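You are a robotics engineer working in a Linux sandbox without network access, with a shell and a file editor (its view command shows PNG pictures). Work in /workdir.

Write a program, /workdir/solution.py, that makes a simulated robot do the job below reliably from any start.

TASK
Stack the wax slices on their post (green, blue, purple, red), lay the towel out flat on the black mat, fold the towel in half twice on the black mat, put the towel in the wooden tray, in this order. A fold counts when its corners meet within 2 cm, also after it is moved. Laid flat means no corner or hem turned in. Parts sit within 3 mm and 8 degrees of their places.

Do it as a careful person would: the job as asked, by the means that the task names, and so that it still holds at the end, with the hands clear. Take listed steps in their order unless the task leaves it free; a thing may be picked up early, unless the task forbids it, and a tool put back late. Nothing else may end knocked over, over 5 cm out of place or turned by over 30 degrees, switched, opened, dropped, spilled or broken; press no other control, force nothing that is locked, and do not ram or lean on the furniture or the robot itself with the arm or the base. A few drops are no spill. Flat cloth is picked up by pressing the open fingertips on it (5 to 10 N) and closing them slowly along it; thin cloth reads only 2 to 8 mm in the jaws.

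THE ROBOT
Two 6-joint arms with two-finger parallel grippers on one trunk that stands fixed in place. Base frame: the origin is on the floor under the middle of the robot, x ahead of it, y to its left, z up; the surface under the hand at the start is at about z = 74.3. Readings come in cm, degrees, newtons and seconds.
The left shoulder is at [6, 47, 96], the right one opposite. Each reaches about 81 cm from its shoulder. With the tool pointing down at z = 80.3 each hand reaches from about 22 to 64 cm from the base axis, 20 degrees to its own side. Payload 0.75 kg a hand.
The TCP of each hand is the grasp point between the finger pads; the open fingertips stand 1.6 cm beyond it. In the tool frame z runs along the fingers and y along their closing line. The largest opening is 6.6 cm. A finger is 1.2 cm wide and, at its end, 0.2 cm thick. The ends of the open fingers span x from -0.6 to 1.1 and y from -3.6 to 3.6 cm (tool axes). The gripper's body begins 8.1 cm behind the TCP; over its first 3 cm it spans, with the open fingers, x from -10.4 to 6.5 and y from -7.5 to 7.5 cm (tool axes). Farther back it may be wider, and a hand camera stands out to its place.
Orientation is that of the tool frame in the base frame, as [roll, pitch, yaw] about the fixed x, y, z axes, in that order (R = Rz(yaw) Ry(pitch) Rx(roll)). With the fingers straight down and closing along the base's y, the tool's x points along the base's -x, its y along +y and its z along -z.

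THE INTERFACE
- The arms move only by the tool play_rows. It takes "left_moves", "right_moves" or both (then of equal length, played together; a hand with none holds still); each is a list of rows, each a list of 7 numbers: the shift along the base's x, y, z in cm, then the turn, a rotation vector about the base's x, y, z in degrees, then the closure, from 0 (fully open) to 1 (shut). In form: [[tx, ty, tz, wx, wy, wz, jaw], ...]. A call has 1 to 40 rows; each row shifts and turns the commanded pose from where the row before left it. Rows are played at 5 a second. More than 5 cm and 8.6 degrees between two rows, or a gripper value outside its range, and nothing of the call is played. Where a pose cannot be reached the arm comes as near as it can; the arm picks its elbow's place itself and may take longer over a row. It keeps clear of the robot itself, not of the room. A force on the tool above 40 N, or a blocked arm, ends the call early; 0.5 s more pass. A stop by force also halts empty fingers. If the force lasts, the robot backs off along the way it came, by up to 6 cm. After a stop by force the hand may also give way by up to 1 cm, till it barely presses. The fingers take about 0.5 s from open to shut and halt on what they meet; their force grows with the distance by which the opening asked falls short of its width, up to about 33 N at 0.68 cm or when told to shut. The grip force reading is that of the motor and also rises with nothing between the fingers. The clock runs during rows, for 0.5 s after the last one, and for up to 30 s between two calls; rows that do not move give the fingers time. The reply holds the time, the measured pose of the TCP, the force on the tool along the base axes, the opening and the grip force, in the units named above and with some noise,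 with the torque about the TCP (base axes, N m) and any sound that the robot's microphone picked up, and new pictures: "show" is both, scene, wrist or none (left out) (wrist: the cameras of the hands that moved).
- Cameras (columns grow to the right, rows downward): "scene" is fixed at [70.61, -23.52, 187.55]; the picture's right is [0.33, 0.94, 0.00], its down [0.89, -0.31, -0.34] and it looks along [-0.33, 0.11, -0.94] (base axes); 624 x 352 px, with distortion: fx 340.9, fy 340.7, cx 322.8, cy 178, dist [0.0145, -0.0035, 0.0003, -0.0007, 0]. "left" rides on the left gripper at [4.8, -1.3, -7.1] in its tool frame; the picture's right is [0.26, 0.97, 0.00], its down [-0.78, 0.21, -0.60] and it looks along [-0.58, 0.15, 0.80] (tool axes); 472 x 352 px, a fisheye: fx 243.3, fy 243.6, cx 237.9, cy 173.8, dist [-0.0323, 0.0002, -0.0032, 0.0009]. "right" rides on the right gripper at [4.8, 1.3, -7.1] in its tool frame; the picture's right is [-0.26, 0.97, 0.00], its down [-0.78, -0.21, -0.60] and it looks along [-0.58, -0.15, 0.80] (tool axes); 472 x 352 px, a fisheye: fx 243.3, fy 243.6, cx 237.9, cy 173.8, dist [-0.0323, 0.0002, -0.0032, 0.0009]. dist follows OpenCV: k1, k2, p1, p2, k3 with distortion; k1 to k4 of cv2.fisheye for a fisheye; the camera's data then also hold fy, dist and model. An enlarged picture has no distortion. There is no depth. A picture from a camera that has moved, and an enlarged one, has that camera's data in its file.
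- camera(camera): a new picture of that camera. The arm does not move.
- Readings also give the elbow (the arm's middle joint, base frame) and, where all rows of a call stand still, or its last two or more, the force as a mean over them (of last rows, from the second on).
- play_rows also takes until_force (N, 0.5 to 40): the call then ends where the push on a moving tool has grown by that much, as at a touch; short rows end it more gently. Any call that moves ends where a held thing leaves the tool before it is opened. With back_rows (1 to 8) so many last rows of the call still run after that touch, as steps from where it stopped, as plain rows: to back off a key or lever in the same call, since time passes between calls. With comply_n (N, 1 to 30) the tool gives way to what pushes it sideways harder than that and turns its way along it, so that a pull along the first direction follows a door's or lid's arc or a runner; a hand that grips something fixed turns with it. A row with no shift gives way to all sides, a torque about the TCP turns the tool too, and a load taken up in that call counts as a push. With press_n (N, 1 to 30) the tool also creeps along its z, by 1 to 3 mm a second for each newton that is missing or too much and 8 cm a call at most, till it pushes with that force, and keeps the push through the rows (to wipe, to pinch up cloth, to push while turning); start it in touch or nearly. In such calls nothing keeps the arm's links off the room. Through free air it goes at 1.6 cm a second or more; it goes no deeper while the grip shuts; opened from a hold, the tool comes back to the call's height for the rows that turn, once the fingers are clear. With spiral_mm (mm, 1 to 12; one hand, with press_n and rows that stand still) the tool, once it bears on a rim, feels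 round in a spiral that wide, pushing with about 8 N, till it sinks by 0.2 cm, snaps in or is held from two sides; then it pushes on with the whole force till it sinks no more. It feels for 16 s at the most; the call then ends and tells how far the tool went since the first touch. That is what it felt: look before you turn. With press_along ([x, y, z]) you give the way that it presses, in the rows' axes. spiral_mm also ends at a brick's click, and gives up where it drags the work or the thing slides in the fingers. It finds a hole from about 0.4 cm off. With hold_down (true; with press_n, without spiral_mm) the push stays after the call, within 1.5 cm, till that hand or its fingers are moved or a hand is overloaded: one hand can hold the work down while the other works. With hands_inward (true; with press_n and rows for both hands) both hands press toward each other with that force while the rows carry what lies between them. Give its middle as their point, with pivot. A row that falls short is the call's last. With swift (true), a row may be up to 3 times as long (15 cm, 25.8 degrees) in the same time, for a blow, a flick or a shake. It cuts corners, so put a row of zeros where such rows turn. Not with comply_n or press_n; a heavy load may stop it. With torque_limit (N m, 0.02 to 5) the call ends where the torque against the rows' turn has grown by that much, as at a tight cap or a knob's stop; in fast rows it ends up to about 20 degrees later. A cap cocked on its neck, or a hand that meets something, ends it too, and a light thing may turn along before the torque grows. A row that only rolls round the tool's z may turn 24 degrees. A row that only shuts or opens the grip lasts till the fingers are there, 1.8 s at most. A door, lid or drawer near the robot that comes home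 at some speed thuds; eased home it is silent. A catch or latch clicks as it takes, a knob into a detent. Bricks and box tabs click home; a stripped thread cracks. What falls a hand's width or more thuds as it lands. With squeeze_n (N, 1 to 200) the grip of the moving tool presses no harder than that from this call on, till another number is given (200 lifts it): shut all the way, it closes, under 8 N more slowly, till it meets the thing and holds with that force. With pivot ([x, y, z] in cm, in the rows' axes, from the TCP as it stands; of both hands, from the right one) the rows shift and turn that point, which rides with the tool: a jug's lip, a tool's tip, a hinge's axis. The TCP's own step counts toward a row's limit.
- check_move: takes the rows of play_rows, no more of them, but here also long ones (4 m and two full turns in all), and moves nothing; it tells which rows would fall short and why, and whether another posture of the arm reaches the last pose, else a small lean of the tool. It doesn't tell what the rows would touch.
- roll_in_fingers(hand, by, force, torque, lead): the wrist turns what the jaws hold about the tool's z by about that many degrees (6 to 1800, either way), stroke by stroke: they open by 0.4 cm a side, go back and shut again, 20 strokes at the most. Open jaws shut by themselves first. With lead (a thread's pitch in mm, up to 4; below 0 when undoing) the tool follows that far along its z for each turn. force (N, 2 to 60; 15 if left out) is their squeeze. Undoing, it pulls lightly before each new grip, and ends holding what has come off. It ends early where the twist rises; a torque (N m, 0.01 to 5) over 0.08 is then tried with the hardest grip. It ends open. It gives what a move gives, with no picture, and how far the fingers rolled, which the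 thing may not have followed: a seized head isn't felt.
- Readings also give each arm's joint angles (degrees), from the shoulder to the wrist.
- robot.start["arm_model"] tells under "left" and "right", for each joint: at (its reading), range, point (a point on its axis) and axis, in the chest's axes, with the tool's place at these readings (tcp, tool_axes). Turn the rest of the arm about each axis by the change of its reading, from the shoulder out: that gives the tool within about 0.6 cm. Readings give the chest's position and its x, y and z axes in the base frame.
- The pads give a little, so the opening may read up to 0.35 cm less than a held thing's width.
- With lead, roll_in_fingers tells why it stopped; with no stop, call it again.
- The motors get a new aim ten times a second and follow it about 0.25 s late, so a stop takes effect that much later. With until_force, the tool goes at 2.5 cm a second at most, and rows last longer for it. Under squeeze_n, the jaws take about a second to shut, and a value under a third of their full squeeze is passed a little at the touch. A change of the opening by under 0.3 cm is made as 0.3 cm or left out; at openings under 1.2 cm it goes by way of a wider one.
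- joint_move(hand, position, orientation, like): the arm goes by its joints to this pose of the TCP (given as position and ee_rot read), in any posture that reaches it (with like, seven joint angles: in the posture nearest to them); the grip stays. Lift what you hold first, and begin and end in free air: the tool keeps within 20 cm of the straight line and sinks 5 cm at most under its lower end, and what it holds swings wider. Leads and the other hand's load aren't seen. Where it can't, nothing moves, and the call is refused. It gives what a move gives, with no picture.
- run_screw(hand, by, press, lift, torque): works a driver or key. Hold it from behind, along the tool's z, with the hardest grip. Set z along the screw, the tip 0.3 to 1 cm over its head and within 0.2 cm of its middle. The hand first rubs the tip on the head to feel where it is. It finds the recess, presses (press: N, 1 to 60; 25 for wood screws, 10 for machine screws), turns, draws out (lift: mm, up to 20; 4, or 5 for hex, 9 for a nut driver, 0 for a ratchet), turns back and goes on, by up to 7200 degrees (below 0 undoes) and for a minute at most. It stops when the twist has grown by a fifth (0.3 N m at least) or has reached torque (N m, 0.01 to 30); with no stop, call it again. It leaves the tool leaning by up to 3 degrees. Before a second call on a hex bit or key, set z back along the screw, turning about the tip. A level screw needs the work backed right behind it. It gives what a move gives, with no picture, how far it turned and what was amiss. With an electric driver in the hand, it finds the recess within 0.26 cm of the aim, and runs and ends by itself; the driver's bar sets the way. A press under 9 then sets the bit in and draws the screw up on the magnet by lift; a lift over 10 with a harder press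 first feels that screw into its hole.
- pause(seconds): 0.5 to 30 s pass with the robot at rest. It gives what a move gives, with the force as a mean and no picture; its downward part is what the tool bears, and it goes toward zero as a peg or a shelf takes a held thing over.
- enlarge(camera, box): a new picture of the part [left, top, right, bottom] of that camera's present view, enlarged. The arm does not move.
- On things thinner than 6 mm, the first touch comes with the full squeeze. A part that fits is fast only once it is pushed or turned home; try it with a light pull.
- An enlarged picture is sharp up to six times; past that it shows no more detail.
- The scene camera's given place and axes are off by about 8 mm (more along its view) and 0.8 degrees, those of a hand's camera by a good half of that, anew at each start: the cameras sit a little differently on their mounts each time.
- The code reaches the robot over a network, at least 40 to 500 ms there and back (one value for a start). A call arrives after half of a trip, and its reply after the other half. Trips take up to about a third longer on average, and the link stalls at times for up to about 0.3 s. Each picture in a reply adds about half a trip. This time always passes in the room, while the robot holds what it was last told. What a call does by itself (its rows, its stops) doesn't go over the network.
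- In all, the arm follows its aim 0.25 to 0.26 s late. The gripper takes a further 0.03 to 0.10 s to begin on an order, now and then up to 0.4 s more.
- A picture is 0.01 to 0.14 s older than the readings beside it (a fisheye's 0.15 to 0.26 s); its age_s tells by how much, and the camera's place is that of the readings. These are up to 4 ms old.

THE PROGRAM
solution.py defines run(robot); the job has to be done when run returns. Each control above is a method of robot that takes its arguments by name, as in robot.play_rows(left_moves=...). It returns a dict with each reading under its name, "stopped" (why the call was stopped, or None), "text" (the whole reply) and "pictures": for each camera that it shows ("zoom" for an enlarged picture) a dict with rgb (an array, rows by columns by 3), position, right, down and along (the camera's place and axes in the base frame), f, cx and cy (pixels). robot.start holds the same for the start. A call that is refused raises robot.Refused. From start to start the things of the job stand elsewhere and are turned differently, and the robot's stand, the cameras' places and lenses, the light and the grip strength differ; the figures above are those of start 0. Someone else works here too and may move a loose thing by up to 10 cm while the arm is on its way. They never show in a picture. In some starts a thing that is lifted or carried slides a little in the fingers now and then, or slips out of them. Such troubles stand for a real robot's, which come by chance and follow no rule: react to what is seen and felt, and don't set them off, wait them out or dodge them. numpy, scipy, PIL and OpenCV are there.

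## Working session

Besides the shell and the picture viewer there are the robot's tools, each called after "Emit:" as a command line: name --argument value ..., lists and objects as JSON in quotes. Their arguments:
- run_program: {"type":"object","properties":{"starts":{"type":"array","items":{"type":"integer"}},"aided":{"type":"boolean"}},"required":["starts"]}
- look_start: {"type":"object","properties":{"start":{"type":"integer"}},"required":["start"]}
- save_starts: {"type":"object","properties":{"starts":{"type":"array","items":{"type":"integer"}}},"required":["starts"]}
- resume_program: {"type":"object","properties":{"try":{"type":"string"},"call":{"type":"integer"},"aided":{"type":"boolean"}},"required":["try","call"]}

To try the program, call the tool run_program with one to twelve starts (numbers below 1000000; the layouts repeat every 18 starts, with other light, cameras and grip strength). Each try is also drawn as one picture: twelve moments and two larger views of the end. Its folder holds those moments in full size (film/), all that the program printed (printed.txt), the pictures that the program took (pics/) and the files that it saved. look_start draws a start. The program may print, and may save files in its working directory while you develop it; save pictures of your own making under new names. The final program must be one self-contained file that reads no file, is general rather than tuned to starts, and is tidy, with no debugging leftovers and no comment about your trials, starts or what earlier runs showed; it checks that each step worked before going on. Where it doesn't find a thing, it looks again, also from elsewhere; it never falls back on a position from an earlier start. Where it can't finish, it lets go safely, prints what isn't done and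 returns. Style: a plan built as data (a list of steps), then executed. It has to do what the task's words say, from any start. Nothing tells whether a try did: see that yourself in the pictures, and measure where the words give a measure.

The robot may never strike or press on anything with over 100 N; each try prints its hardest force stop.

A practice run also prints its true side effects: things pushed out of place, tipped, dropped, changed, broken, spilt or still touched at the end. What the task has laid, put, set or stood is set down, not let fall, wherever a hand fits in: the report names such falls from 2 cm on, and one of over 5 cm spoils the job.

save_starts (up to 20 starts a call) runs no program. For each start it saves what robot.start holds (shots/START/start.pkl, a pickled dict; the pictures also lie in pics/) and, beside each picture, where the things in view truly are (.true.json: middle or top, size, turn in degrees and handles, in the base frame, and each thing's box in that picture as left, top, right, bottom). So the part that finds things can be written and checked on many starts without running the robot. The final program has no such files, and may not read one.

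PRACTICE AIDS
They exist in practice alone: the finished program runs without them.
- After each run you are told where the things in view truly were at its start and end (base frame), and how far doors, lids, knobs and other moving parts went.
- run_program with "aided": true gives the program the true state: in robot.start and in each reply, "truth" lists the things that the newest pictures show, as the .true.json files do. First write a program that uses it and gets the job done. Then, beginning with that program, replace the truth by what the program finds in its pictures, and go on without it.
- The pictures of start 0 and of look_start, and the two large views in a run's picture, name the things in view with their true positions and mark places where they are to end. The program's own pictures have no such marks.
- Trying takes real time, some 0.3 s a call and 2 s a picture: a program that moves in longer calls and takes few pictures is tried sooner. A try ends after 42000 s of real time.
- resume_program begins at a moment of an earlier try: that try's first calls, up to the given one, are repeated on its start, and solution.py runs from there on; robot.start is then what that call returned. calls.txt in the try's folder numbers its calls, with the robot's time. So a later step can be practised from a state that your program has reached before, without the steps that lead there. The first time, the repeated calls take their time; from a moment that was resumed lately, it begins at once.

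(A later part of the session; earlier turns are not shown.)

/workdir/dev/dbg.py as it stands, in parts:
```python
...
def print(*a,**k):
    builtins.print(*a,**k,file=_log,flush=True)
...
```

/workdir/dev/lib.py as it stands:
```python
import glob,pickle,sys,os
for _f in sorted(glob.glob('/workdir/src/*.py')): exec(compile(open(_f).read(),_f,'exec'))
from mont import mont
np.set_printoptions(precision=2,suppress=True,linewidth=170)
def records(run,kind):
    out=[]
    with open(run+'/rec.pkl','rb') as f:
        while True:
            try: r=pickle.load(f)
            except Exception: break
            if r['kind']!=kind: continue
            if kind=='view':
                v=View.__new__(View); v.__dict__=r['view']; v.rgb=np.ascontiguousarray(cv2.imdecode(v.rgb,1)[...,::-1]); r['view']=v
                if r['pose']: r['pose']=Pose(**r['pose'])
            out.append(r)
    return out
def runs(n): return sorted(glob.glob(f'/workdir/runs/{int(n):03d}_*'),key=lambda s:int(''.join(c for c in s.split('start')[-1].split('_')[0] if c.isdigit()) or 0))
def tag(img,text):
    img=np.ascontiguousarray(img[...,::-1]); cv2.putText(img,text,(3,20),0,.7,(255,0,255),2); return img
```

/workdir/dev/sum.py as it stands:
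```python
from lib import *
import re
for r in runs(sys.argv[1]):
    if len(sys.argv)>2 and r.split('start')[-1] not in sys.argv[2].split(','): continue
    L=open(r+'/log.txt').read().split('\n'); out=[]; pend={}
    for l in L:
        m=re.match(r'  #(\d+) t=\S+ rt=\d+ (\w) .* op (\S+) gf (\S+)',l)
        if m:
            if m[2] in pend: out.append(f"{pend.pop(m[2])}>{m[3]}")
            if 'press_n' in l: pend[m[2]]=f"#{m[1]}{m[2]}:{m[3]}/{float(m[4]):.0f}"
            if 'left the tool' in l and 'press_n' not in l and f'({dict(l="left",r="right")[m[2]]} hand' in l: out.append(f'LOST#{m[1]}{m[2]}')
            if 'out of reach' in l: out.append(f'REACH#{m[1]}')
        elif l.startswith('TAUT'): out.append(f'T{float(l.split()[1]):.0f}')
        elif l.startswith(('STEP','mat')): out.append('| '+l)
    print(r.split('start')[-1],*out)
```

```bash
cd /workdir && diff dev/src_011/f_towel.py src/f_towel.py | head -330
```

```text
7,12c7,12
< # how far inside the border the inner finger lands, opening, tilt toward the cloth, thickness under the lower finger
< Style = namedtuple("Style", "bite opening tilt thickness")
< ONE_LAYER = Style(3.1, 3.8, 0.0, 0.25)
< CORNER = ONE_LAYER
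< TWO_LAYERS = Style(3.8, 5.0, 18.0, 0.0)
< FOUR_LAYERS = Style(4.0, 6.2, 30.0, 0.0)
---
> # how far inside the border the inner finger lands, opening, tilt toward the cloth, push (N),
> # and how far the hand slides inward for each centimetre that a finger closes
> Style = namedtuple("Style", "bite opening tilt press slide")
> ONE_LAYER = (Style(2.9, 4.0, 5, 8, 0.9), Style(3.6, 5.2, 10, 10, 0.9), Style(4.8, 6.4, 5, 8, 0.5))
> TWO_LAYERS = (Style(2.8, 4.0, 12, 8, 1.0), Style(3.0, 4.6, 12, 10, 1.0))
> FOUR_LAYERS = (Style(4.0, 6.2, 30, 4, 1.0), Style(4.6, 6.6, 24, 7, 1.0))
19,20c19,20
< def park(rig):
<     """Takes both hands up and out of the scene camera's way."""
---
> def park(rig, arms=None):
>     """Takes the hands up and out of the scene camera's way."""
22c22
<                 for arm in rig.arms}, step=4.5)
---
>                 for arm in arms or rig.arms if length(arm.aim.place - rest_pose(arm).place) > 2}, step=4.5)
33c33
<     """How an arm best pinches the cloth at a spot of its border; pose is None where it cannot."""
---
>     """A pinch of the cloth at a spot of its border; pose is None where the arm cannot make it."""
35,37c35,42
<     def __init__(self, rig, arm, spot, inward, facing, style=ONE_LAYER):
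<         self.arm, self.spot, self.inward, self.style = arm, spot, inward, style
<         self.cost, self.pose, self.along = math.inf, None, inward
---
>     def __init__(self, rig, arm, spot, inward, facing, styles=ONE_LAYER, at_corner=True):
>         self.rig, self.arm, self.spot, self.inward, self.facing = rig, arm, spot, inward, facing
>         self.styles, self.at_corner = styles, at_corner
>         self.plan(styles[0])
> 
>     def plan(self, style):
>         """Chooses the pose, best one that closes straight inward and faces as wished."""
>         self.style, self.cost, self.pose = style, math.inf, None
39,46c44,56
<         for way, skew in itertools.product((-90, 90), range(-60, 61, 10) if style in (ONE_LAYER, CORNER) else (-10, 0, 10)):
<             along = heading(bearing(inward) + skew)
<             place = at_height(spot + style.bite * unit(inward + 0.6 * along) - half[0] * along,
<                               MAT_TOP + TOUCH + style.thickness + half[1])
<             pose = arm.reaching(place, style.opening, bearing(along) + way, most=42).tipped(along, style.tilt)
<             cost = (skew / 45) ** 2 + (wrap(pose.facing - facing) / 150) ** 2 + 2 * (1 + pose.axes[2, 2])
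<             if (cost < self.cost and arm.spare_reach(pose) > 0.8 and abs(arm.roll(pose)) < 150
<                     and min(rig.clearance(pose.backed(d)) for d in (0, 4, 8)) > 1.5):
---
>         for skew, way in itertools.product(sorted(range(-60, 61, 10), key=abs)[:13 if self.at_corner else 3], (-90, 90)):
>             along = heading(bearing(self.inward) + skew)
>             cost = (skew / 45) ** 2 + (wrap(bearing(along) + way - self.facing) / 150) ** 2
>             if cost >= self.cost:
>                 continue
>             place = at_height(self.spot + style.bite * unit(self.inward + 0.6 * along) - half[0] * along,
>                               MAT_TOP + TOUCH + max(half[1], 0.25))
>             poses = (Pose(place, tool_axes(bearing(along) + way, lean), style.opening).tipped(along, style.tilt)
>                      for lean in sorted(range(-20, 43, 2), key=abs))
>             pose = self.arm.easiest(poses, 2.5)
>             cost += 2 * (1 + pose.axes[2, 2])
>             if (cost < self.cost and self.arm.strain(pose) == 0
>                     and min(self.rig.clearance(pose.backed(d)) for d in (0, 4, 8)) > 1.5):
52c62
<         spot = towel and (towel.corner_like if self.style in (ONE_LAYER, CORNER) else towel.edge_like)(self.spot, self.inward, 2.5)
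---
>         spot = towel and (towel.corner_like if self.at_corner else towel.edge_like)(self.spot, self.inward, 2.5)
60,62c70,72
<     """Brings the hands to rest over their poses, coming from above."""
<     rig.follow({arm: [pose.backed(height).but(shift=lift * UP) for lift in (5, 0, 0)]
<                 for arm, pose in poses.items()}, step=4.5)
---
>     """Brings the hands to rest over their poses, coming from above; tells whether they got there."""
>     stopped = rig.follow({arm: [pose.backed(height).but(shift=lift * UP) for lift in (5, 0, 0)]
>                           for arm, pose in poses.items()}, step=4.5)
64a75
>     return not stopped
68c79
<     """Sets the open fingertips down with a light push."""
---
>     """Sets the open fingertips down lightly."""
72c83,90
<     rig.follow({arm: [pose.but(shift=-0.6 * UP)] for arm, pose in poses.items()}, step=1.2)
---
>     rig.follow({arm: [pose.but(shift=-0.5 * UP)] for arm, pose in poses.items()}, step=1.2)
> 
> 
> def closing(pose, slide):
>     """Poses that shut the jaws slowly; the lower finger keeps its height and the hand slides as given."""
>     openings = [pose.opening] * 2 + [*np.linspace(pose.opening, 1.3, 7)[1:], 0, 0, 0]
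>     way = at_height(slide, -abs(pose.axes[2, 1]))
>     return [pose.but(opening=opening, shift=(pose.opening - opening) / 2 * way) for opening in openings]
75,79c93,97
< def shut_and_lift(rig, slides, press=5):
<     """Shuts the fingers on the cloth while each hand slides as given; tells whether all hold it when lifted."""
<     paths = {arm: [arm.aim] * 2 + [arm.aim.but(opening=0, shift=part * slide) for part in (0.3, 0.6, 0.85, 1, 1)]
<              for arm, slide in slides.items()}
<     rig.follow(paths, press_n=press, press_along=[0, 0, -1], squeeze_n=30)
---
> def shut_and_lift(rig, slides, press):
>     """Shuts the fingers on the cloth and lifts it a little; returns where the hands shut."""
>     rig.follow({arm: closing(arm.aim, slide) for arm, slide in slides.items()},
>                press_n=press, press_along=[0, 0, -1], squeeze_n=200)
>     places = {arm: arm.pose.place[:2] for arm in slides}
83c101
<     return all(holds_cloth(arm) for arm in slides)
---
>     return places
87,98c105,121
<     """Makes the pinches, and notes in each where it holds the cloth; tells whether all hold."""
<     hover(rig, {pinch.arm: pinch.pose for pinch in pinches})
<     if not all(pinch.correct(rig.look(pinch.arm)) for pinch in pinches):
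<         return False
<     touch_down(rig, {pinch.arm: pinch.pose for pinch in pinches})
<     slides = {}
<     for pinch in pinches:
<         half = pinch.style.opening / 2 * heading(pinch.style.tilt)
<         pinch.hold = pinch.arm.pose.place[:2] + half[0] * pinch.along
<         print("HOLD", pinch.hold - pinch.spot)
<         slides[pinch.arm] = at_height((1.0 if pinch.style.tilt else 0.6) * half[0] * pinch.along, -half[1])
<     return shut_and_lift(rig, slides, PRESS2 if pinch.style.tilt else 5)
---
>     """Makes the pinches, in their next style where one misses; tells whether all hold."""
>     for attempt, style in enumerate(pinches[0].styles):
>         for pinch in pinches:
>             pinch.plan(style)
>         if not (all(pinch.pose for pinch in pinches) and hover(rig, {pinch.arm: pinch.pose for pinch in pinches})
>                 and all(pinch.correct(rig.look(pinch.arm)) for pinch in pinches)):
>             return False
>         touch_down(rig, {pinch.arm: pinch.pose for pinch in pinches})
>         for pinch in pinches:
>             pinch.hold = pinch.arm.pose.place[:2] + style.opening / 2 * heading(style.tilt)[0] * pinch.along
>         places = shut_and_lift(rig, {pinch.arm: style.slide * heading(style.tilt)[0] * pinch.along for pinch in pinches}, style.press)
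>         for pinch in pinches:
>             print("HOLD", attempt, pinch.arm.name, pinch.hold - pinch.spot, places[pinch.arm] - pinch.spot, pinch.arm.reading.opening)
>         pinches = [pinch for pinch in pinches if not holds_cloth(pinch.arm)]
>         if not pinches:
>             return True
>     return False
101c124
< def release_pose(rig, arm, place, facing, inward):
---
> def release_pose(rig, arm, place, facing, inward, best_tilt=28):
103,111c126,133
<     def cost(lean, tilt):
<         pose = poses[lean, tilt]
<         room = min(rig.clearance(pose.backed(d)) for d in (0, 5))
<         return (((35 - tilt) / 20) ** 2 + (lean / 25) ** 2
<                 + 10 * max(0.8 - arm.spare_reach(pose), 0) + 10 * max(1.5 - room, 0))
< 
<     poses = {(lean, tilt): Pose(place, tool_axes(facing, lean), 0).tipped(inward, tilt)
<              for lean in range(-40, 41, 8) for tilt in range(35, -36, -7)}
<     return poses[min(poses, key=lambda angles: cost(*angles))]
---
>     def drawback(angles):
>         swing, lean, tilt = angles
>         return (swing / 25) ** 2 + (lean / 25) ** 2 + ((best_tilt - tilt) / 20) ** 2
> 
>     choices = itertools.product((-24, -12, 0, 12, 24), range(-40, 41, 8), range(best_tilt, -36, -7))
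>     poses = (Pose(place, tool_axes(facing + swing, lean), 0).tipped(inward, tilt)
>              for swing, lean, tilt in sorted(choices, key=drawback))
>     return rig.easiest(arm, poses)
114c136
< def set_down(rig, poses):
---
> def set_down(rig, poses, widest=FULL_OPENING):
120c142
<                    for opening in (1.8, 3.4, 5.0, FULL_OPENING, FULL_OPENING)] for arm, pose in poses.items()}
---
>                    for opening in (*np.linspace(1.8, widest, 4), widest)] for arm, pose in poses.items()}
146c168
<     """Pinches the towel where it lies bunched, near its border; returns the arm that holds it, or None."""
---
>     """Pinches the towel with one hand where it lies bunched, near its border."""
151,152c173
<     rig.go(arm, arm.viewing(at_height(heap.box.middle, 76.5), 36), step=4.5)
<     rig.go(arm, arm.aim)
---
>     rig.go(arm, *[arm.viewing(at_height(heap.box.middle, 76.5), 36)] * 4, step=4.5)
155,161c176,185
<         return None
<     inner = Rectangle(heap.box.middle, np.maximum(heap.box.size - 6.5 - 0.6 * attempt, 0.5), heap.box.yaw)
<     spot = min(inner.corners, key=lambda corner: length(corner - arm.shoulder[:2]))
<     pose = arm.reaching(at_height(spot, CLOTH_TOP), 3.8, bearing(inner.middle - spot), most=30)
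<     hover(rig, {arm: pose})
<     touch_down(rig, {arm: pose})
<     return arm if shut_and_lift(rig, {arm: np.zeros(3)}, press=6) else None
---
>         return
>     inner = Rectangle(heap.box.middle, np.maximum(heap.box.size - 6.5 - 1.5 * (attempt % 4), 0.5), heap.box.yaw)
>     wish = min(inner.corners, key=lambda corner: length(corner - arm.shoulder[:2]))
>     spots = sorted((wish + step for step in itertools.product(range(-16, 17), repeat=2)),
>                    key=lambda spot: length(spot - wish) + 10 * max(2.6 - heap.depth(spot), 0))
>     pose = rig.easiest(arm, (arm.reaching(at_height(spot, CLOTH_TOP), 3.8, bearing(inner.middle - wish), most=30)
>                              for spot in spots[:150]))
>     if hover(rig, {arm: pose}):
>         touch_down(rig, {arm: pose})
>         shut_and_lift(rig, {arm: np.zeros(2)}, 7)
165c189
<     """Lets the towel hang from one hand and draws it over the mat, so that its lowest corner trails."""
---
>     """Lets the towel hang from one hand and draws it over the mat; returns the way it was drawn, or None."""
169c193
<     way = [arm.reaching(at_height(here, 98), 0, lean=20), arm.reaching(at_height(here, 126), 0, lean=50),
---
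>     way = [arm.reaching(at_height(here, max(here[2], 98)), 0, lean=20), arm.reaching(at_height(here, 126), 0, lean=50),
175,188c199,208
< def pick_tail(rig, arm, drawn):
<     """Pinches the trailing end of the towel."""
<     for _ in range(3):
<         towel = look_at_mat(rig)
<         if towel is None or not towel.corners:
<             return False
<         pinches = {corner: Pinch(rig, arm, corner.place, corner.inward, -arm.side * 20) for corner in towel.corners}
<         pinch = pinches[min(pinches, key=lambda c: pinches[c].cost + c.place @ drawn - 5 * c.neatness)]
<         if pinch.pose is None:
<             return False
<         if pick(rig, pinch):
<             return True
<         rig.go(arm, arm.aim.but(shift=8 * UP), rest_pose(arm))
<     return False
---
> def pick_tail(rig, holder, arm):
>     """Pinches the end of the towel that trails behind the holding hand; tells whether both hands hold."""
>     park(rig, [arm])
>     drawn = trail(rig, holder)
>     towel = drawn is not None and look_at_mat(rig)
>     if not towel or not towel.corners:
>         return False
>     pinches = {corner: Pinch(rig, arm, corner.place, corner.inward, -arm.side * 20) for corner in towel.corners}
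>     tail = min(pinches, key=lambda corner: pinches[corner].cost + corner.place @ drawn - 5 * corner.neatness)
>     return pick(rig, pinches[tail]) and holds_cloth(holder)
227,228c247,248
< def stretch_and_lay(rig):
<     """Holds the towel up between both hands, draws it taut and drags it onto the mat."""
---
> def stretch(rig):
>     """Holds the towel up between both hands and draws it taut; tells whether they hold it well apart."""
231,241c251,266
<     rig.follow({arm: [arm.aim.but(shift=5 * UP), *path] for arm, path in
<                 abreast(rig, [(x, 30, span - 1, 80), (near + 3, 35, span - 1, 80), (near + 3, 35, span + 1, 80)]).items()})
<     rig.follow(abreast(rig, [(near + 3, 35, 43, 80)]), step=0.5, until_force=6)
<     span = hand_span(rig)
<     print("TAUT", span)
<     hang = TOWEL_LENGTH if span < 29.5 else TOWEL_WIDTH
<     span, end = min(span - 0.5, 37), near + hang + 1.2
<     rig.follow(abreast(rig, [(near - 6, hang + 3, span, 80), (near - 6, hang, span, 80), (near + 7, hang - 9, span, 75),
<                              (end - 7, 7, span, 55), (end - 1.5, 3, span, 45)]), step=3)
<     set_down(rig, {arm: release_pose(rig, arm, pose.place, pose.facing, heading(-arm.side * 135))
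<                    for arm, (pose,) in abreast(rig, [(end, 1.1, span, 45)]).items()})
---
>     paths = abreast(rig, [(x, 30, span - 1, 80), (near + 5, 35, span - 1, 80), (near + 5, 35, span + 1, 80)])
>     if rig.follow({arm: [arm.aim.but(shift=5 * UP), *path] for arm, path in paths.items()}):
>         return False
>     rig.follow(abreast(rig, [(near + 5, 35, 43, 80)]), step=0.5, until_force=6)
>     print("TAUT", hand_span(rig))
>     return all(map(holds_cloth, rig.arms)) and hand_span(rig) > TOWEL_WIDTH + 0.5
> 
> 
> def lay(rig):
>     """Drags the towel that hangs between the hands over the table's edge onto the mat."""
>     near, span = near_edge(rig), min(hand_span(rig) - 0.5, 37)
>     end = near + TOWEL_WIDTH + 1.2
>     if not rig.follow(abreast(rig, [(near - 6, 31, span, 80), (near - 6, 28, span, 80), (near + 7, 19, span, 75),
>                                     (end - 7, 7, span, 55), (end - 1.5, 3, span, 45)]), step=3):
>         set_down(rig, {arm: release_pose(rig, arm, pose.place, pose.facing, heading(-arm.side * 135))
>                        for arm, (pose,) in abreast(rig, [(end, 1.1, span, 45)]).items()})
253,261c278,291
<     misses = 0
<     for _ in range(9):
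<         park(rig)
<         towel = look_at_mat(rig)
<         if towel and lies_flat(rig, towel):
<             return towel
<         pair = towel and rig.mat.outside(towel.box.middle) < 0 and choose_pair(rig, towel)
<         if pair:
<             held = pick(rig, *pair)
---
>     """Takes the towel up by ever better tips and lays it down again till it lies flat."""
>     better, pair_missed, heap_picks = rig.left, False, itertools.count()
>     for _ in range(36):
>         holding = [arm for arm in rig.arms if holds_cloth(arm)]
>         if len(holding) == 2:
>             if stretch(rig):
>                 lay(rig)
>             elif all(map(holds_cloth, rig.arms)):
>                 other = rig.other(better)
>                 rig.go(other, *[other.aim.but(opening=FULL_OPENING)] * 3)
>         elif holding:
>             better = rig.other(holding[0])
>             if not pick_tail(rig, holding[0], better):
>                 let_go(rig)
263,270c293,301
<             arm = pick_from_heap(rig, misses)
<             misses += arm is None
<             drawn = arm and trail(rig, arm)
<             held = drawn is not None and pick_tail(rig, rig.arms[arm is rig.left], drawn)
<         if held:
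<             stretch_and_lay(rig)
<         else:
<             let_go(rig)
---
>             park(rig)
>             towel = look_at_mat(rig)
>             if towel and lies_flat(rig, towel):
>                 return towel
>             spread = towel and towel.area > 400 and rig.mat.outside(towel.box.middle) < 0
>             pair = spread and not pair_missed and choose_pair(rig, towel)
>             pair_missed = pair and not pick(rig, *pair)
>             if not pair:
>                 pick_from_heap(rig, next(heap_picks))
289c320
<     targets = {Pinch(rig, arm, a.place, a.inward, -arm.side * 45, CORNER): b
---
>     targets = {Pinch(rig, arm, a.place, a.inward, -arm.side * 45): b
320a352
>     """Takes both layers of the strip's right end by their middle and lays them on its left end."""
325,326c357,358
<     pinch = Pinch(rig, arm, start, way, 0, TWO_LAYERS)
<     if pinch.pose is None or not pick(rig, pinch):
---
>     pinch = Pinch(rig, arm, start, way, 0, TWO_LAYERS, at_corner=False)
>     if not pick(rig, pinch):
329,330c361,365
<     pose = Pose(pinch.pose.place, tool_axes(pinch.pose.facing), 0)
<     drag = next(d for d in range(30) if arm.spare_reach(pose.but(place=at_height(goal - (3 + d) * way, CLOTH_TOP))) > -3)
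---
>     if not 0.35 < arm.reading.opening < 0.56:
>         set_down(rig, {arm: release_pose(rig, arm, at_height(pinch.hold - 0.5 * way, MAT_TOP + 1.3), pinch.pose.facing, way)})
```

```bash
cd /workdir/dev && python3 sum.py 11 | cut -c1-700; echo; python3 sum.py 13 | cut -c1-900
```

```text
0 | mat 0.0 #28l:0.26/33>0.26 #37r:0.45/33>0.42 T41 #51l:0.26/33>0.26 #51r:0.32/33>0.32 T34 | STEP first_fold #65l:0.22/34>0.22 #65r:0.29/33>0.26 REACH#70 REACH#70 REACH#71 REACH#71 REACH#72 REACH#72 REACH#74 REACH#74 REACH#77 REACH#77 REACH#80 REACH#80 | STEP lab
1 | mat 25.0 #28l:0.42/27>0.0 LOST#29l #41l:0.59/21>0.59 #50r:0.24/27>0.24 T41 #64l:0.24/27>0.24 #64r:0.53/28>0.35 T33 #78l:0.26/27>0.26 #78r:0.37/11>0.37 T34 | STEP first_fold #92l:0.2/27>0.2 #92r:0.22/27>0.22 REACH#97 REACH#97 REACH#98 REACH#98 | STEP lab
2 | mat 0.0 #28l:0.31/33>0.29 #37r:0.26/33>0.26 T42 #51l:0.26/33>0.26 #51r:0.23/33>0.23 T34 #65l:0.23/33>0.23 #65r:0.23/33>0.23 T34 | STEP first_fold #79l:0.23/33>0.23 #79r:0.26/33>0.26 REACH#84 REACH#84 REACH#85 REACH#85 | STEP lab LOST#126r
3 | mat 25.0 #28l:1.25/28>0.68 #37r:0.25/30>0.25 T41 #51l:0.3/30>0.3 #51r:0.25/30>0.23 T32 | STEP first_fold #65l:0.23/30>0.23 #65r:0.25/30>0.25 REACH#71 REACH#71 REACH#72 REACH#72 REACH#74 REACH#74 REACH#80 REACH#80 REACH#83 REACH#83 REACH#84 REACH#84 REACH#85 REACH#85 REACH#89 REACH#89 REACH#91 REACH#91 REACH#97 REACH#97 REACH#100 REACH#100 REACH#101 REACH#101 REACH#102 REACH#102 REACH#106 REACH#106 | STEP lab REACH#120 REACH#122 REACH#123 REACH#124 REACH#125 REACH#127 REACH#128 REACH#142 REACH#144 REACH#145 REACH#146 REACH#147 REACH#149 REACH#150 REACH#163 REACH#165 REACH#166 REACH#167 REACH#168 REACH#170 REACH#171 REACH#185 REACH#187 REACH#188 REACH#189 REACH#190 REACH#193 REACH#207 REAC
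5 | mat 0.0 #28l:0.26/27>0.26 #37r:0.26/27>0.26 T42 #51l:0.26/27>0.22 #51r:0.3/27>0.26 T34 #65l:0.26/27>0.26 #65r:0.26/27>0.26 T34 | STEP first_fold #79l:0.26/27>0.22 #79r:0.3/27>0.26 REACH#84 REACH#84 REACH#85 REACH#85 | STEP lab
6 | mat 25.0 #28l:0.97/22>0.34 #37r:0.24/23>0.23 T42 #51l:0.29/23>0.29 #51r:0.0/15>0.0 #63l:0.34/23>0.34 #63r:0.92/23>0.45 T32 | STEP first_fold #77l:0.23/23>0.23 #77r:0.26/23>0.26 REACH#82 REACH#82 REACH#83 REACH#83 | STEP lab
7 | mat 0.0 #28l:0.95/32>0.62 #37r:0.27/33>0.27 T41 #51l:0.32/33>0.32 #51r:0.0/24>0.0 #63l:0.3/33>0.3 #63r:0.24/33>0.24 T34 | STEP first_fold #77l:0.22/33>0.22 #77r:0.27/33>0.27 REACH#82 REACH#82 REACH#83 REACH#83 | STEP lab
8 | mat 25.0 #28l:0.35/10>0.31 #37r:0.23/33>0.23 T42 #51l:0.31/33>0.27 #51r:0.0/25>0.0 #63l:0.27/33>0.27 #63r:0.0/25>0.0 #75l:0.27/33>0.27 #75r:0.0/26>0.0 #87l:0.27/33>0.27 #87r:0.0/26>0.0 #99l:0.27/33>0.27 #99r:0.35/7>0.35 T34 | STEP first_fold REACH#108 REACH#108 #113l:0.23/33>0.23 #113r:0.23/33>0.23 REACH#118 REACH#118 REACH#119 REACH#119 | STEP lab
10 | mat 0.0 #28l:0.29/29>0.25 #37r:0.31/29>0.31 T41 #51l:0.27/29>0.27 #51r:0.47/29>0.45 T32 #65l:0.0/22>0.0 #65r:0.31/29>0.31 #77l:0.0/20>0.0 #77r:0.27/29>0.27 #89l:0.4/29>0.36 #89r:0.38/29>0.38 T32 #103l:0.0/22>0.0 #103r:0.29/30>0.31 #115l:0.0/23>0.0 #115r:0.29/29>0.29 #127l:0.0/23>0.0 #127r:0.29/29>0.29 #139l:0.0/22>0.0 #139r:0.27/29>0.27
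11 | mat 25.0 #28l:0.27/33>0.27 #37r:0.24/33>0.24 T42 #51l:0.0/25>0.0 #51r:0.25/33>0.22 #63l:0.34/33>0.35 #63r:0.39/33>0.38 T30 | STEP first_fold #77l:0.2/33>0.2 #77r:0.22/33>0.22 REACH#82 REACH#82 REACH#83 REACH#83 | STEP lab
14 | mat 0.0 #28l:0.42/11>0.36 #37r:0.47/21>0.47 T42 #51l:0.3/33>0.29 #51r:0.51/33>0.51 T33 #65l:0.25/33>0.25 #65r:0.27/34>0.27 T35 | STEP first_fold #79l:0.27/33>0.25 #79r:0.27/33>0.27 REACH#84 REACH#84 | STEP lab
16 | mat 25.0 #28l:0.27/34>0.26 #37r:0.0/26>0.0 #45r:0.31/33>0.29 T41 #59l:0.24/33>0.24 #59r:0.48/33>0.44 T32 #73l:0.24/33>0.24 #73r:0.29/33>0.29 T33 | STEP first_fold #87l:0.0/24>0.0 #87r:0.29/33>0.27 #98l:0.58/4>0.56 #98r:0.26/33>0.26 REACH#103 REACH#103 REACH#104 REACH#104 | STEP lab

0 | mat #27l:0.48/6>0.45 #36r:0.32/5>0.35 T40 #50l:0.35/7>0.32 #50r:0.8/17>0.38 T33 | STEP first_fold #64l:0.42/9>0.29 #64r:0.29/33>0.26 | STEP second_fold #84r:2.69/33>0.42 | STEP put_in_tray #107r:1.02/30>0.9
1 | mat #27l:0.75/13>0.62 #36r:0.42/6>0.33 REACH#38 REACH#38 T40 #51l:0.33/8>0.31 #51r:0.62/6>0.24 T33 | STEP first_fold #65l:0.29/27>0.26 #65r:0.33/27>0.26 | STEP second_fold #85r:0.66/10>0.44 | STEP put_in_tray #108r:0.86/27>0.84
2 | mat #27l:0.0/26>0.0 #37l:0.68/29>0.52 #46r:0.31/10>0.31 T21 #58l:0.29/14>0.26 T41 #72l:0.29/34>0.29 #72r:0.29/33>0.26 T34 #86l:0.29/12>0.29 #86r:0.34/11>0.31 T29 #100l:0.34/13>0.34 #100r:0.26/32>0.26 T33 | STEP first_fold #114l:0.29/29>0.26 #114r:0.34/27>0.26 | STEP second_fold #134r:0.62/15>0.44 | STEP put_in_tray #157r:0.88/33>0.86
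3 | mat #27l:1.0/30>0.97 #36r:0.42/30>0.42 T17 #48l:0.38/6>0.35 LOST#51l T42 #60l:0.45/6>0.35 T40 LOST#64l #73l:0.0/23>0.0 #79l:0.4/30>0.38 T25 #91r:0.4/6>0.33 T42 #106r:2.02/3>0.4 #115l:0.28/30>0.25 T40 #129l:0.35/6>0.35 #129r:0.97/27>0.55 T42 REACH#141 REACH#141 REACH#142 REACH#142 REACH#143 REACH#143 REACH#144 REACH#144 REACH#145 REACH#145 REACH#146 REACH#146 #147l:0.72/8>0.28 #147r:0.3/6>0.3 REACH#149 REACH#149 T34 #162l:0.35/10>0.33 #162r:0.38/7>0.33 T29 #176l:0.35/10>0.35 #176r:0.38/6>0.33 T30 #190l:0.4/6>0.35 #190r:0.35/9>0.3 T29 #204l:0.42/10>0.4 #204r:0.35/6>0.33 T30 #218l:0.38/8>0.35 #218r:0.35/10>0.3 T29 #232l:0.4/10>0.4 #232r:0.3/8>0.3 T29 #246l:0.35/9>0.33 #246r:0.35/9>0.3 T29 #260l:0.4/12>0.38 #260r:0.33/7>0.3 T29 #274l:0.4/10>0.33 #274r:0.35/10>0.3 T29
4 | mat #27l:0.5/4>0.0 LOST#28l #37l:0.4/33>0.4 #46r:0.37/11>0.37 T40 #60l:0.43/8>0.37 #60r:0.31/8>0.31 REACH#62 REACH#62 T36 | STEP first_fold #75l:0.4/5>0.37 #75r:0.28/33>0.25 | STEP second_fold #95r:0.43/33>0.43 | STEP put_in_tray #118r:0.87/29>0.84
6 | mat #27l:0.39/23>0.3 #36r:0.46/5>0.38 T42 #50l:0.34/7>0.32 #50r:0.85/18>0.36 T33 | STEP first_fold #64l:0.34/24>0.27 #64r:0.75/7>0.54 | STEP second_fold #84r:0.65/10>0.48 | STEP put_in_tray #107r:0.99/21>0.93
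7 | mat #27l:1.05/31>1.0 #36r:0.54/7>0.49 T17 #48l:0.3/10>0.27 T40 #62l:0.35/4>0.32 #62r:0.43/10>0.32 REACH#64 REACH#64 T34 #77l:0.35/9>0.35 #77r:0.46/6>0.38 T29 #91l:0.32/8>0.3 #91r:0.35/33>0.35 T29 #105l:0.38/9>0.38 #105r:0.46/6>0.38 T29 #119l:0.24/32>0.24 #119r:0.3/33>0.3 T29 #133l:0.38/6>0.38 #133r:0.38/10>0.32 T29 #147l:0.32/9>0.3 #147r:0.49/7>0.43 T29 #161l:0.35/11>0.35 #161r:0.38/8>0.32 T29 #175l:0.35/9>0.3 #175r:0.38/12>0.35 T29 #189l:0.38/8>0.38 #189r:0.38/9>0.3 T29 #203l:0.35/5>0.35 #203r:0.38/12>0.35 T29 #217l:0.38/11>0.38 #217r:0.35/9>0.3 T30 #231l:0.32/5>0.32 #231r:0.38/11>0.38 T30 #245l:0.38/8>0.38 #245r:0.43/7>0.35 T29 #259l:0.24/33>0.24 #259r:0.3/33>0.3 T30 #273l:0.35/11>0.35 #273r:0.41/9>0.32
8 | mat #27l:0.0/26>0.0 #37l:0.43/33>0.39 #46r:0.23/33>0.23 T41 #60l:0.27/9>0.27 #60r:0.31/7>0.31 T34 | STEP first_fold #74l:0.47/9>0.39 #74r:0.27/33>0.23 | STEP second_fold #94r:0.59/5>0.59 #106r:0.62/13>0.43 | STEP put_in_tray #129r:0.94/28>0.86
9 | mat #27l:1.04/30>0.99 #36r:0.31/9>0.29 LOST#38r #46r:0.23/32>0.23 T17 #58l:0.26/32>0.26 T41 #72l:0.29/32>0.29 #72r:0.29/32>0.26 T32 | STEP first_fold #86l:0.31/12>0.31 #86r:0.26/32>0.26 | STEP second_fold #106r:0.47/32>0.44 | STEP put_in_tray #129r:0.83/33>0.78
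11 | mat #27l:0.07/1>0.04 #37l:0.88/30>0.81 #52l:0.88/18>0.83 #60r:0.36/12>0.36 T17 #72l:0.6/22>0.39 T41 #86l:3.51/1>0.0 #86r:0.34/14>0.34 #92l:2.38/29>0.27 REACH#94 REACH#94 T35 | STEP first_fold #107l:0.41/13>0.29 #107r:0.38/4>0.36 | STEP second_fold #127r:0.71/22>0.45 | STEP put_in_tray #150r:0.9/25>0.88
13 | mat #27l:0.4/4>0.0 LOST#28l #37l:0.0/20>0.0 LOST#38l #47l:0.8/11>0.5 #56r:0.4/26>0.38 T35 #70l:0.33/7>0.3 #70r:0.47/8>0.35 T25 #82l:0.3/26>0.28 T42 #96l:0.38/7>0.33 #96r:0.47/5>0.4 T38 #110l:0.3/26>0.3 #110r:0.4/10>0.33 T34 | STEP first_fold #124l:0.3/12>0.3 #124r:0.3/26>0.25 | STEP second_fold #144r:0.65/13>0.45 | STEP put_in_tray #167r:1.0/24>0.9
16 | mat #27l:0.7/13>0.63 #36r:0.49/10>0.41 T20 #48l:0.32/9>0.31 T23 #60r:0.39/9>0.32 T35 #74l:0.24/33>0.24 #74r:0.34/12>0.32 T30 #88l:0.26/33>0.26 #88r:0.27/33>0.26 T29 #102l:0.32/7>0.31 #102r:0.49/6>0.26 T31 #116l:0.39/7>0.36 #116r:0.44/10>0.34 T29 #130l:0.27/13>0.27 #130r:0.32/7>0.32 T30 #144l:0.37/8>0.37 #144r:0.42/8>0.36 T29 #158l:0.36/9>0.32 #158r:0.26/33>0.26 T29 #172l:0.26/33>0.26 #172r:0.24/32>0.26 T29 #186l:0.37/9>0.34 #186r:0.37/11>0.37 T30 #200l:0.32/7>0.32 #200r:0.44/9>0.32 T30 #214l:0.36/8>0.32 #214r:0.42/8>0.41 T30 #228l:0.31/11>0.31 #228r:0.26/33>0.26 T30 #242l:0.36/9>0.32 #242r:0.41/13>0.37 T32 | STEP first_fold #256l:0.27/12>0.26 #256r:0.31/33>0.27 | STEP second_fold #276r:0.77/21>0.66 #288r:0.87/22>0.87 #300r:0.73/27>0.71
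```

```bash
cd /workdir && cat shots/0/pics/000_scene.true.json | python3 -c "
import json,sys
d=json.load(sys.stdin)
for o in d['things']: print(o)
"; cat dev/keys.py | cut -c1-200 | head; ls runs | tr '\n' ' '
```

```text
{'name': 'stepped ring post', 'centre': [26.9, 22.3, 78.7], 'size': [7.6, 7.6, 9.5], 'yaw': 158.0, 'tilt': 0, 'foot_top_z': [74.0, 83.5], 'box': [391, 125, 413, 148]}
{'name': 'wax ring slice', 'centre': [36.7, 22.1, 74.6], 'size': [2.9, 2.9, 1.2], 'yaw': -35.0, 'tilt': 0, 'foot_top_z': [74.0, 75.2], 'box': [408, 157, 417, 165]}
{'name': 'wax ring slice', 'centre': [36.1, 31.9, 74.6], 'size': [2.9, 2.9, 1.2], 'yaw': -65.0, 'tilt': 0, 'foot_top_z': [74.0, 75.2], 'box': [433, 147, 442, 155]}
{'name': 'wax ring slice', 'centre': [40.1, 39.3, 74.6], 'size': [2.9, 2.9, 1.2], 'yaw': 171.0, 'tilt': 0, 'foot_top_z': [74.0, 75.2], 'box': [456, 150, 465, 158]}
{'name': 'wax ring slice', 'centre': [28.0, 38.2, 74.6], 'size': [2.9, 2.9, 1.2], 'yaw': -97.0, 'tilt': 0, 'foot_top_z': [74.0, 75.2], 'box': [438, 123, 447, 132]}
{'name': 'towel', 'centre': [58.0, 34.2, 76.0], 'corners': [[47.1, 27.7, 76.9], [65.0, 23.1, 76.5], [69.0, 41.7, 74.7], [50.5, 45.0, 76.5]], 'top_z': 79.6, 'own_corners': [[52.7, 45.3, 78.3], [48.8, 29.0, 79.6], [64.9, 23.2, 78.2], [69.0, 41.7, 74.7]], 'lies_open': 0.38, 'box': [441, 173, 507, 234]}
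{'name': 'black mat', 'top': [48.5, -5.0, 74.3], 'size': [44.6, 43.6], 'yaw': -90.0}
{'name': 'wooden tray', 'top': [48.5, -46.0, 74.5], 'size': [20.0, 24.0], 'yaw': -98.0}
{'name': 'washing tub', 'centre': [58.2, 34.2, 76.5], 'size': [21.0, 21.0, 5.0], 'yaw': -101.0, 'tilt': 0, 'foot_top_z': [74.0, 79.0], 'box': [437, 168, 517, 238]}

KEYS={3: [72.68, 6.81, 186.36], 8: [53.11, -9.88, 191.68], 5: [70.25, -8.72, 191.34], 17: [66.33, 10.28, 190.46], 9: [47.03, -22.7, 194.85], 2: [61.46, 19.45, 192.19], 11: [63.34, -16.46, 193.34], 13:
def which(view):
    return min(KEYS,key=lambda k:length(view.position-KEYS[k]))
002_start0 003_start0 004_start0 004_start3 004_start8 005_start0 005_start1 005_start10 005_start11 005_start2 005_start3 005_start4 005_start5 005_start6 005_start7 005_start8 005_start9 006_start0 006_start12 006_start13 006_start8 007_start0 007_start1 007_start11 007_start16 007_start2 007_start3 007_start4 007_start5 007_start6 007_start7 007_start8 007_start9 008_start16 009_start0 009_start1 009_start11 009_start13 009_start16 009_start2 009_start3 009_start4 009_start5 009_start6 009_start7 009_start8 010_start0 010_start1 010_start11 010_start13 010_start16 010_start2 010_start3 010_start4 010_start6 010_start7 010_start8 010_start9 011_start0 011_start1 011_start10 011_start11 011_start14 011_start16 011_start2 011_start3 011_start5 011_start6 011_start7 011_start8 012_start0 012_start1 012_start10 012_start11 012_start14 012_start16 012_start2 012_start3 012_start5 012_start6 012_start7 012_start8 013_start0 013_start1 013_start11 013_start13 013_start16 013_start2 013_start3 013_start4 013_start6 013_start7 013_start8 013_start9 
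```

```bash
cd /workdir/dev && cat e9.py; python3 sum.py 12 | sed 's/REACH#[0-9]* //g' | cut -c1-500
```

```text
def stacks():
    c=np.array(TRUTH['towel']['own_corners']); return c
def inspect(rig,spots):
    for swing,lean,d in ((-28,20,30),(28,20,30)):
        rig.follow({a:[a.viewing(at_height(p,75.3),d,swing,lean)]*3 for a,p in spots.items()},step=4.5)
        for a,p in spots.items(): rig.look(a,at=[at_height(p[:2]+[i,j],z) for i in (-6,6) for j in (-6,6) for z in (74.3,77)])
VARIANTS=[ # where, Style(bite opening tilt press slide), pre
 ('c',Style(3.5,4.6,10,6,.7),0),('c',Style(4.4,5.8,14,8,1.0),0),('e',Style(2.8,4.0,12,8,1.0),0),('e',Style(4.5,6.3,28,2,1.3),0),
 ('p',Style(1.5,6.6,0,8,0),0),('e',Style(1.5,4.0,48,1,1.0),3.0),('e',Style(5.3,6.6,10,8,0.8),0)]
def trial(rig,arm,v,top,bottom,staged):
    where,style,pre=VARIANTS[v]
    i=rig.arms.index(arm); c=stacks()
    way=unit((c[bottom[1-i]]-c[bottom[i]])[:2]); side=heading(bearing(way)+arm.side*90)
    B=np.array([way,side]).T
    off=lambda c,j:(c[top[j]]-c[bottom[j]])[:2]@B
    outer=c[bottom[i],:2]+np.minimum(off(c,i),0)@B.T
    if where=='c': pinch=Pinch(rig,arm,outer,unit(way+side),0,[style])
    else: pinch=Pinch(rig,arm,outer+(5 if where=='p' else 6.3)*side,way,0,[style],False)
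    if pinch.pose is None: print('TRIAL',v,arm.name,'nopose'); return
    if where=='p': pinch.pose=arm.reaching(at_height(pinch.spot+(style.bite+abs(off(c,i)[0])*.6)*way,75.3),6.6,-arm.side*90)
    hover(rig,{arm:pinch.pose}); pinch.correct(rig.look(arm)); c0=stacks()
    touch_down(rig,{arm:pinch.pose})
    al=at_height(pinch.along,0); p=arm.aim
    path=([p,p,p.but(shift=pre*al)] if pre else [])+closing(p.but(shift=pre*al),style.slide*heading(style.tilt)[0]*pinch.along)
    n0=_n[0]; st=None
    for part in ([path[:-9],path[-9:-6],path[-6:-3],path[-3:]] if staged else [path]):
        st=rig.go(arm,*part,step=.7,squeeze_n=30,press_n=style.press,press_along=[0,0,-1]) or st
        if staged: rig.look(arm,at=[arm.pose.place+[a,b,z] for a in (-4,4) for b in (-4,4) for z in (-1.5,1.5)])
    hold=arm.pose; arm.take_up_lag()
    rig.go(arm,arm.aim.but(shift=5*UP),step=1.5); arm.take_up_lag(); op1=arm.reading.opening
    rig.look(arm); c1=stacks()
    ok=c1[bottom[i],2]>c0[bottom[i],2]+.8 and op1>.3
    set_down(rig,{arm:release_pose(rig,arm,at_height(hold.place-.6*al,MAT_TOP+1.3),pinch.pose.facing,pinch.along,0 if where=='p' else 28)})
    rig.look(arm); c3=stacks()
    print('TRIAL',v,arm.name[0],int(ok),'op',op1,'bite %.1f'%((hold.place[:2]-pinch.spot)@pinch.inward),'z %.1f'%hold.place[2],'lift',(c1-c0)[[top[i],bottom[i]],2],'here',off(c0,i),off(c3,i)-off(c0,i),'far',off(c3,1-i)-off(c0,1-i),'views',n0+1,_n[0],'STOP' if st else '')
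def run(robot):
    robot=Spy(robot); rig=Rig(robot); n=which(rig.lenses['scene'])
    k=[0,1,2,3,5,6,7,8,10,11,14,16].index(n)
    calibrate(rig); print('mat')
    rig.obstacles['post']=np.array([at_height(TRUTH['stepped ring post']['centre'],z) for z in (76,78,80,82,83.5)])
    try: towel=lay_flat(rig)
    except Failure as f: builtins.print(f); return
    c=stacks(); order=np.argsort(c[:,0]); bottom=sorted(order[:2],key=lambda j:-c[j,1]); top=sorted(order[2:],key=lambda j:-c[j,1])
    print('STEP first_fold')
    for _ in range(3):
        if first_fold(rig,towel): break
        let_go(rig); towel=look_at_mat(rig)
    else: return
    park(rig); look_at_mat(rig); c=stacks()
    print('OFFSETS',0,*[c[t]-c[b] for t,b in zip(top,bottom)],'bottom',*c[bottom,:2])
    inspect(rig,{a:c[b] for a,b in zip(rig.arms,bottom)})
    print('STEP lab')
    for j in range(8):
        c=stacks(); i=1-j%2
        if length((c[top[i]]-c[bottom[i]])[:2])>3: i=1-i
        if length((c[top[i]]-c[bottom[i]])[:2])>3: break
        trial(rig,rig.arms[i],(k*2+j)%7,top,bottom,j<2)
    park(rig); look_at_mat(rig)
0 | mat #28l:0.26/33>0.26 #37r:0.38/33>0.35 T41 #51l:0.29/4>0.0 LOST#52l #51r:0.38/9>0.35 #57l:0.26/33>0.26 T35 #71l:0.35/5>0.29 #71r:0.48/8>0.35 LOST#74l T41 #85l:0.0/26>0.0 #85r:0.0/24>0.0 #92l:0.48/8>0.35 #92r:0.26/33>0.26 T31 #106l:0.61/8>0.38 #106r:0.42/8>0.32 T32 | STEP first_fold #120l:0.26/34>0.26 #120r:0.54/7>0.26 | STEP lab #139r:4.61/0>2.91 #141r:2.91/0>1.18 #143r:1.18/1>0.48 #145r:0.48/10>0.45 #156l:5.82/2>3.55 #158l:3.55/6>1.31 #160l:1.31/0>0.51 #162l:0.51/9>0.38 #173r:0.42/33>0.42 
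1 | mat #28l:0.22/27>0.2 #37r:0.4/27>0.37 T42 #51l:0.55/5>0.51 #51r:0.48/8>0.4 LOST#54r T41 #65l:0.64/7>0.31 #65r:0.62/8>0.42 T20 #79l:0.42/5>0.4 #79r:0.42/27>0.42 T18 #93l:0.37/4>0.37 #93r:0.48/6>0.48 T22 #135l:0.31/6>0.31 #135r:0.42/5>0.37 T26 #149l:0.22/28>0.22 #149r:0.51/6>0.51 T19 #163l:0.26/27>0.26 #163r:0.35/8>0.31 T26
2 | mat #28l:0.73/28>0.34 #37r:0.44/8>0.42 T40 #51l:0.31/33>0.26 #51r:0.39/13>0.36 T40 #65l:0.62/8>0.26 #65r:0.39/33>0.36 T30 #79l:0.21/33>0.21 #79r:0.08/0>0.08 T41 #135l:0.29/21>0.26 #135r:0.18/0>0.0 #149l:0.42/7>0.34 #149r:0.0/0>0.03 #155r:0.34/7>0.34 T17 REACH#161
3 | mat #28l:0.5/7>0.2 #37r:0.35/30>0.35 T41 #51l:0.4/9>0.38 #51r:0.8/16>0.47 T33 #65l:0.33/6>0.33 #65r:0.3/30>0.3 T35 | STEP first_fold #79l:0.38/10>0.3 #79r:0.38/9>0.35 | STEP lab #98r:6.6/0>3.85 #100r:3.85/4>1.2 #102r:1.2/1>0.72 #104r:0.72/16>0.68 #115r:4.62/0>3.0 #117r:3.0/1>1.35 #119r:1.35/0>0.45 #121r:0.45/30>0.42 #132r:0.45/29>0.45 #142r:0.75/16>0.45 #152r:0.45/30>0.45 #162r:1.1/31>1.02 #172r:0.45/30>0.45 #182l:0.57/30>0.47
5 | mat #28l:1.18/25>0.78 #37r:0.37/8>0.3 T41 #51l:0.33/6>0.3 #51r:0.0/12>0.0 #57r:0.74/4>0.37 T35 #73r:0.52/7>0.48 #82l:0.3/12>0.26 LOST#84l T30 #96l:0.48/27>0.48 #96r:0.37/5>0.33 LOST#99r T30 #110l:0.48/27>0.44 #110r:0.0/21>0.0 LOST#111r #116r:0.74/24>0.74 T28 #130l:0.37/4>0.33 #130r:0.33/9>0.3 T37 #144l:0.33/27>0.33 #144r:0.44/9>0.33 T34 #158l:0.37/8>0.33 #158r:0.44/7>0.33 T32 | STEP first_fold #172l:0.41/5>0.37 #172r:0.3/26>0.26 | STEP lab #191r:5.85/3>3.63 #193r:3.63/3>1.26 #195r:1.26/0>0.5
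6 | mat #28l:0.32/23>0.26 #37r:0.38/24>0.38 T41 #51l:0.4/5>0.38 #51r:0.73/11>0.48 LOST#54l T39 #65l:0.76/9>0.54 #65r:0.6/11>0.48 LOST#68l T41 #79l:0.81/19>0.76 #79r:0.4/23>0.4 T29 #93l:0.34/7>0.29 #93r:0.32/4>0.29 T36 | STEP first_fold #107l:0.32/6>0.29 #107r:0.63/7>0.26 | STEP lab #126r:6.25/0>3.79 #128r:3.79/0>1.27 #130r:1.27/0>0.7 #132r:0.7/8>0.4 #143l:6.6/0>3.94 #145l:3.94/3>1.53 #147l:1.53/10>1.15 #149l:1.15/22>0.96 #160r:0.49/23>0.48 #170l:0.89/23>0.69 #180l:0.38/23>0.36 #190l:0.29/23>0.26
7 | mat #28l:1.11/32>0.95 #37r:0.46/7>0.38 T41 #51l:0.41/6>0.35 #51r:0.41/33>0.41 T34 | STEP first_fold #65l:0.3/7>0.27 #65r:0.49/7>0.38 | STEP lab #84r:4.0/0>2.7 #86r:2.7/0>1.22 #88r:1.22/0>0.68 #90r:0.68/15>0.65 #101r:6.59/0>4.0 #103r:4.0/2>1.24 #105r:1.24/0>0.78 #107r:0.78/16>0.76 #118r:0.43/32>0.43 #128r:0.49/33>0.49 #138r:0.62/17>0.43
8 | mat #28l:0.62/11>0.47 #37r:0.35/9>0.31 T42 #51l:0.35/7>0.31 #51r:0.62/14>0.43 T34 #65l:0.39/4>0.2 #65r:0.27/33>0.27 T35 | STEP first_fold #79l:0.27/33>0.27 #79r:0.55/7>0.27 | STEP lab #98r:4.6/0>2.96 #100r:2.96/0>1.17 #102r:1.17/0>0.35 #104r:0.35/8>0.31 #115l:5.81/1>3.63 #117l:3.63/4>1.29 #119l:1.29/0>0.39 #121l:0.39/33>0.43 #132r:0.43/33>0.43 #142l:0.27/33>0.27 #152r:0.97/33>0.94 #162r:0.39/33>0.39 #172r:0.86/30>0.86 #182r:0.35/34>0.35
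10 | mat #28l:0.43/9>0.36 #37r:0.36/10>0.29 T41 #51l:0.36/29>0.34 #51r:0.29/9>0.29 T36 #65l:0.0/2>0.0 #65r:0.31/11>0.29 #71l:0.05/3>0.0 LOST#72l #77l:0.34/5>0.32 T31 #91l:0.41/4>0.4 #91r:0.32/29>0.31 T30 #105l:0.0/6>0.0 #105r:0.32/29>0.31 #111l:0.0/23>0.0 LOST#112l #117l:0.25/29>0.25 T33 | STEP first_fold #131l:0.05/0>0.04 #131r:0.5/7>0.41 #137l:0.34/6>0.32 | STEP lab #156r:4.01/1>2.72 #158r:2.72/2>1.28 #160r:1.28/0>0.63 #162r:0.63/8>0.43 #173l:6.28/0>3.8 #175l:3.8/0>1.21 #177l:1.21/10>0.83 #179
11 | mat #28l:0.69/27>0.34 #37r:0.57/6>0.55 T42 #51l:0.29/33>0.29 #51r:0.04/1>0.0 #57r:0.28/33>0.27 T32 | STEP first_fold #71l:0.42/6>0.41 #71r:0.38/6>0.34 | STEP lab #90r:6.57/0>3.95 #92r:3.95/0>1.32 #94r:1.32/1>0.84 #96r:0.84/20>0.84 #107r:0.63/19>0.62 #117l:0.36/33>0.34 #127r:0.87/31>0.85 #137l:0.62/12>0.43 #147r:0.88/22>0.85 #157l:1.06/33>0.84
14 | mat #28l:0.0/26>0.0 #41l:0.89/33>0.87 #50r:0.06/0>0.04 LOST#51r
16 | mat #28l:0.27/33>0.26 #37r:0.36/33>0.36 T38 #51l:0.42/9>0.42 #51r:0.41/33>0.39 T33 #65l:0.37/8>0.32 #65r:0.36/9>0.32 T36 | STEP first_fold #79l:0.31/8>0.27 #79r:0.42/10>0.32 | STEP lab #98r:5.73/0>3.5 #100r:3.5/4>2.58 #102r:2.58/2>0.22 #104r:0.22/33>0.22 #115r:4.01/1>2.62 #117r:2.62/0>1.33 #119r:1.33/1>0.42 #121r:0.42/33>0.42 #132r:0.42/34>0.42 #142r:0.78/18>0.73 #152r:0.65/16>0.63 #162r:0.61/22>0.61 #172r:0.78/32>0.65 #182r:0.8/33>0.78
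```

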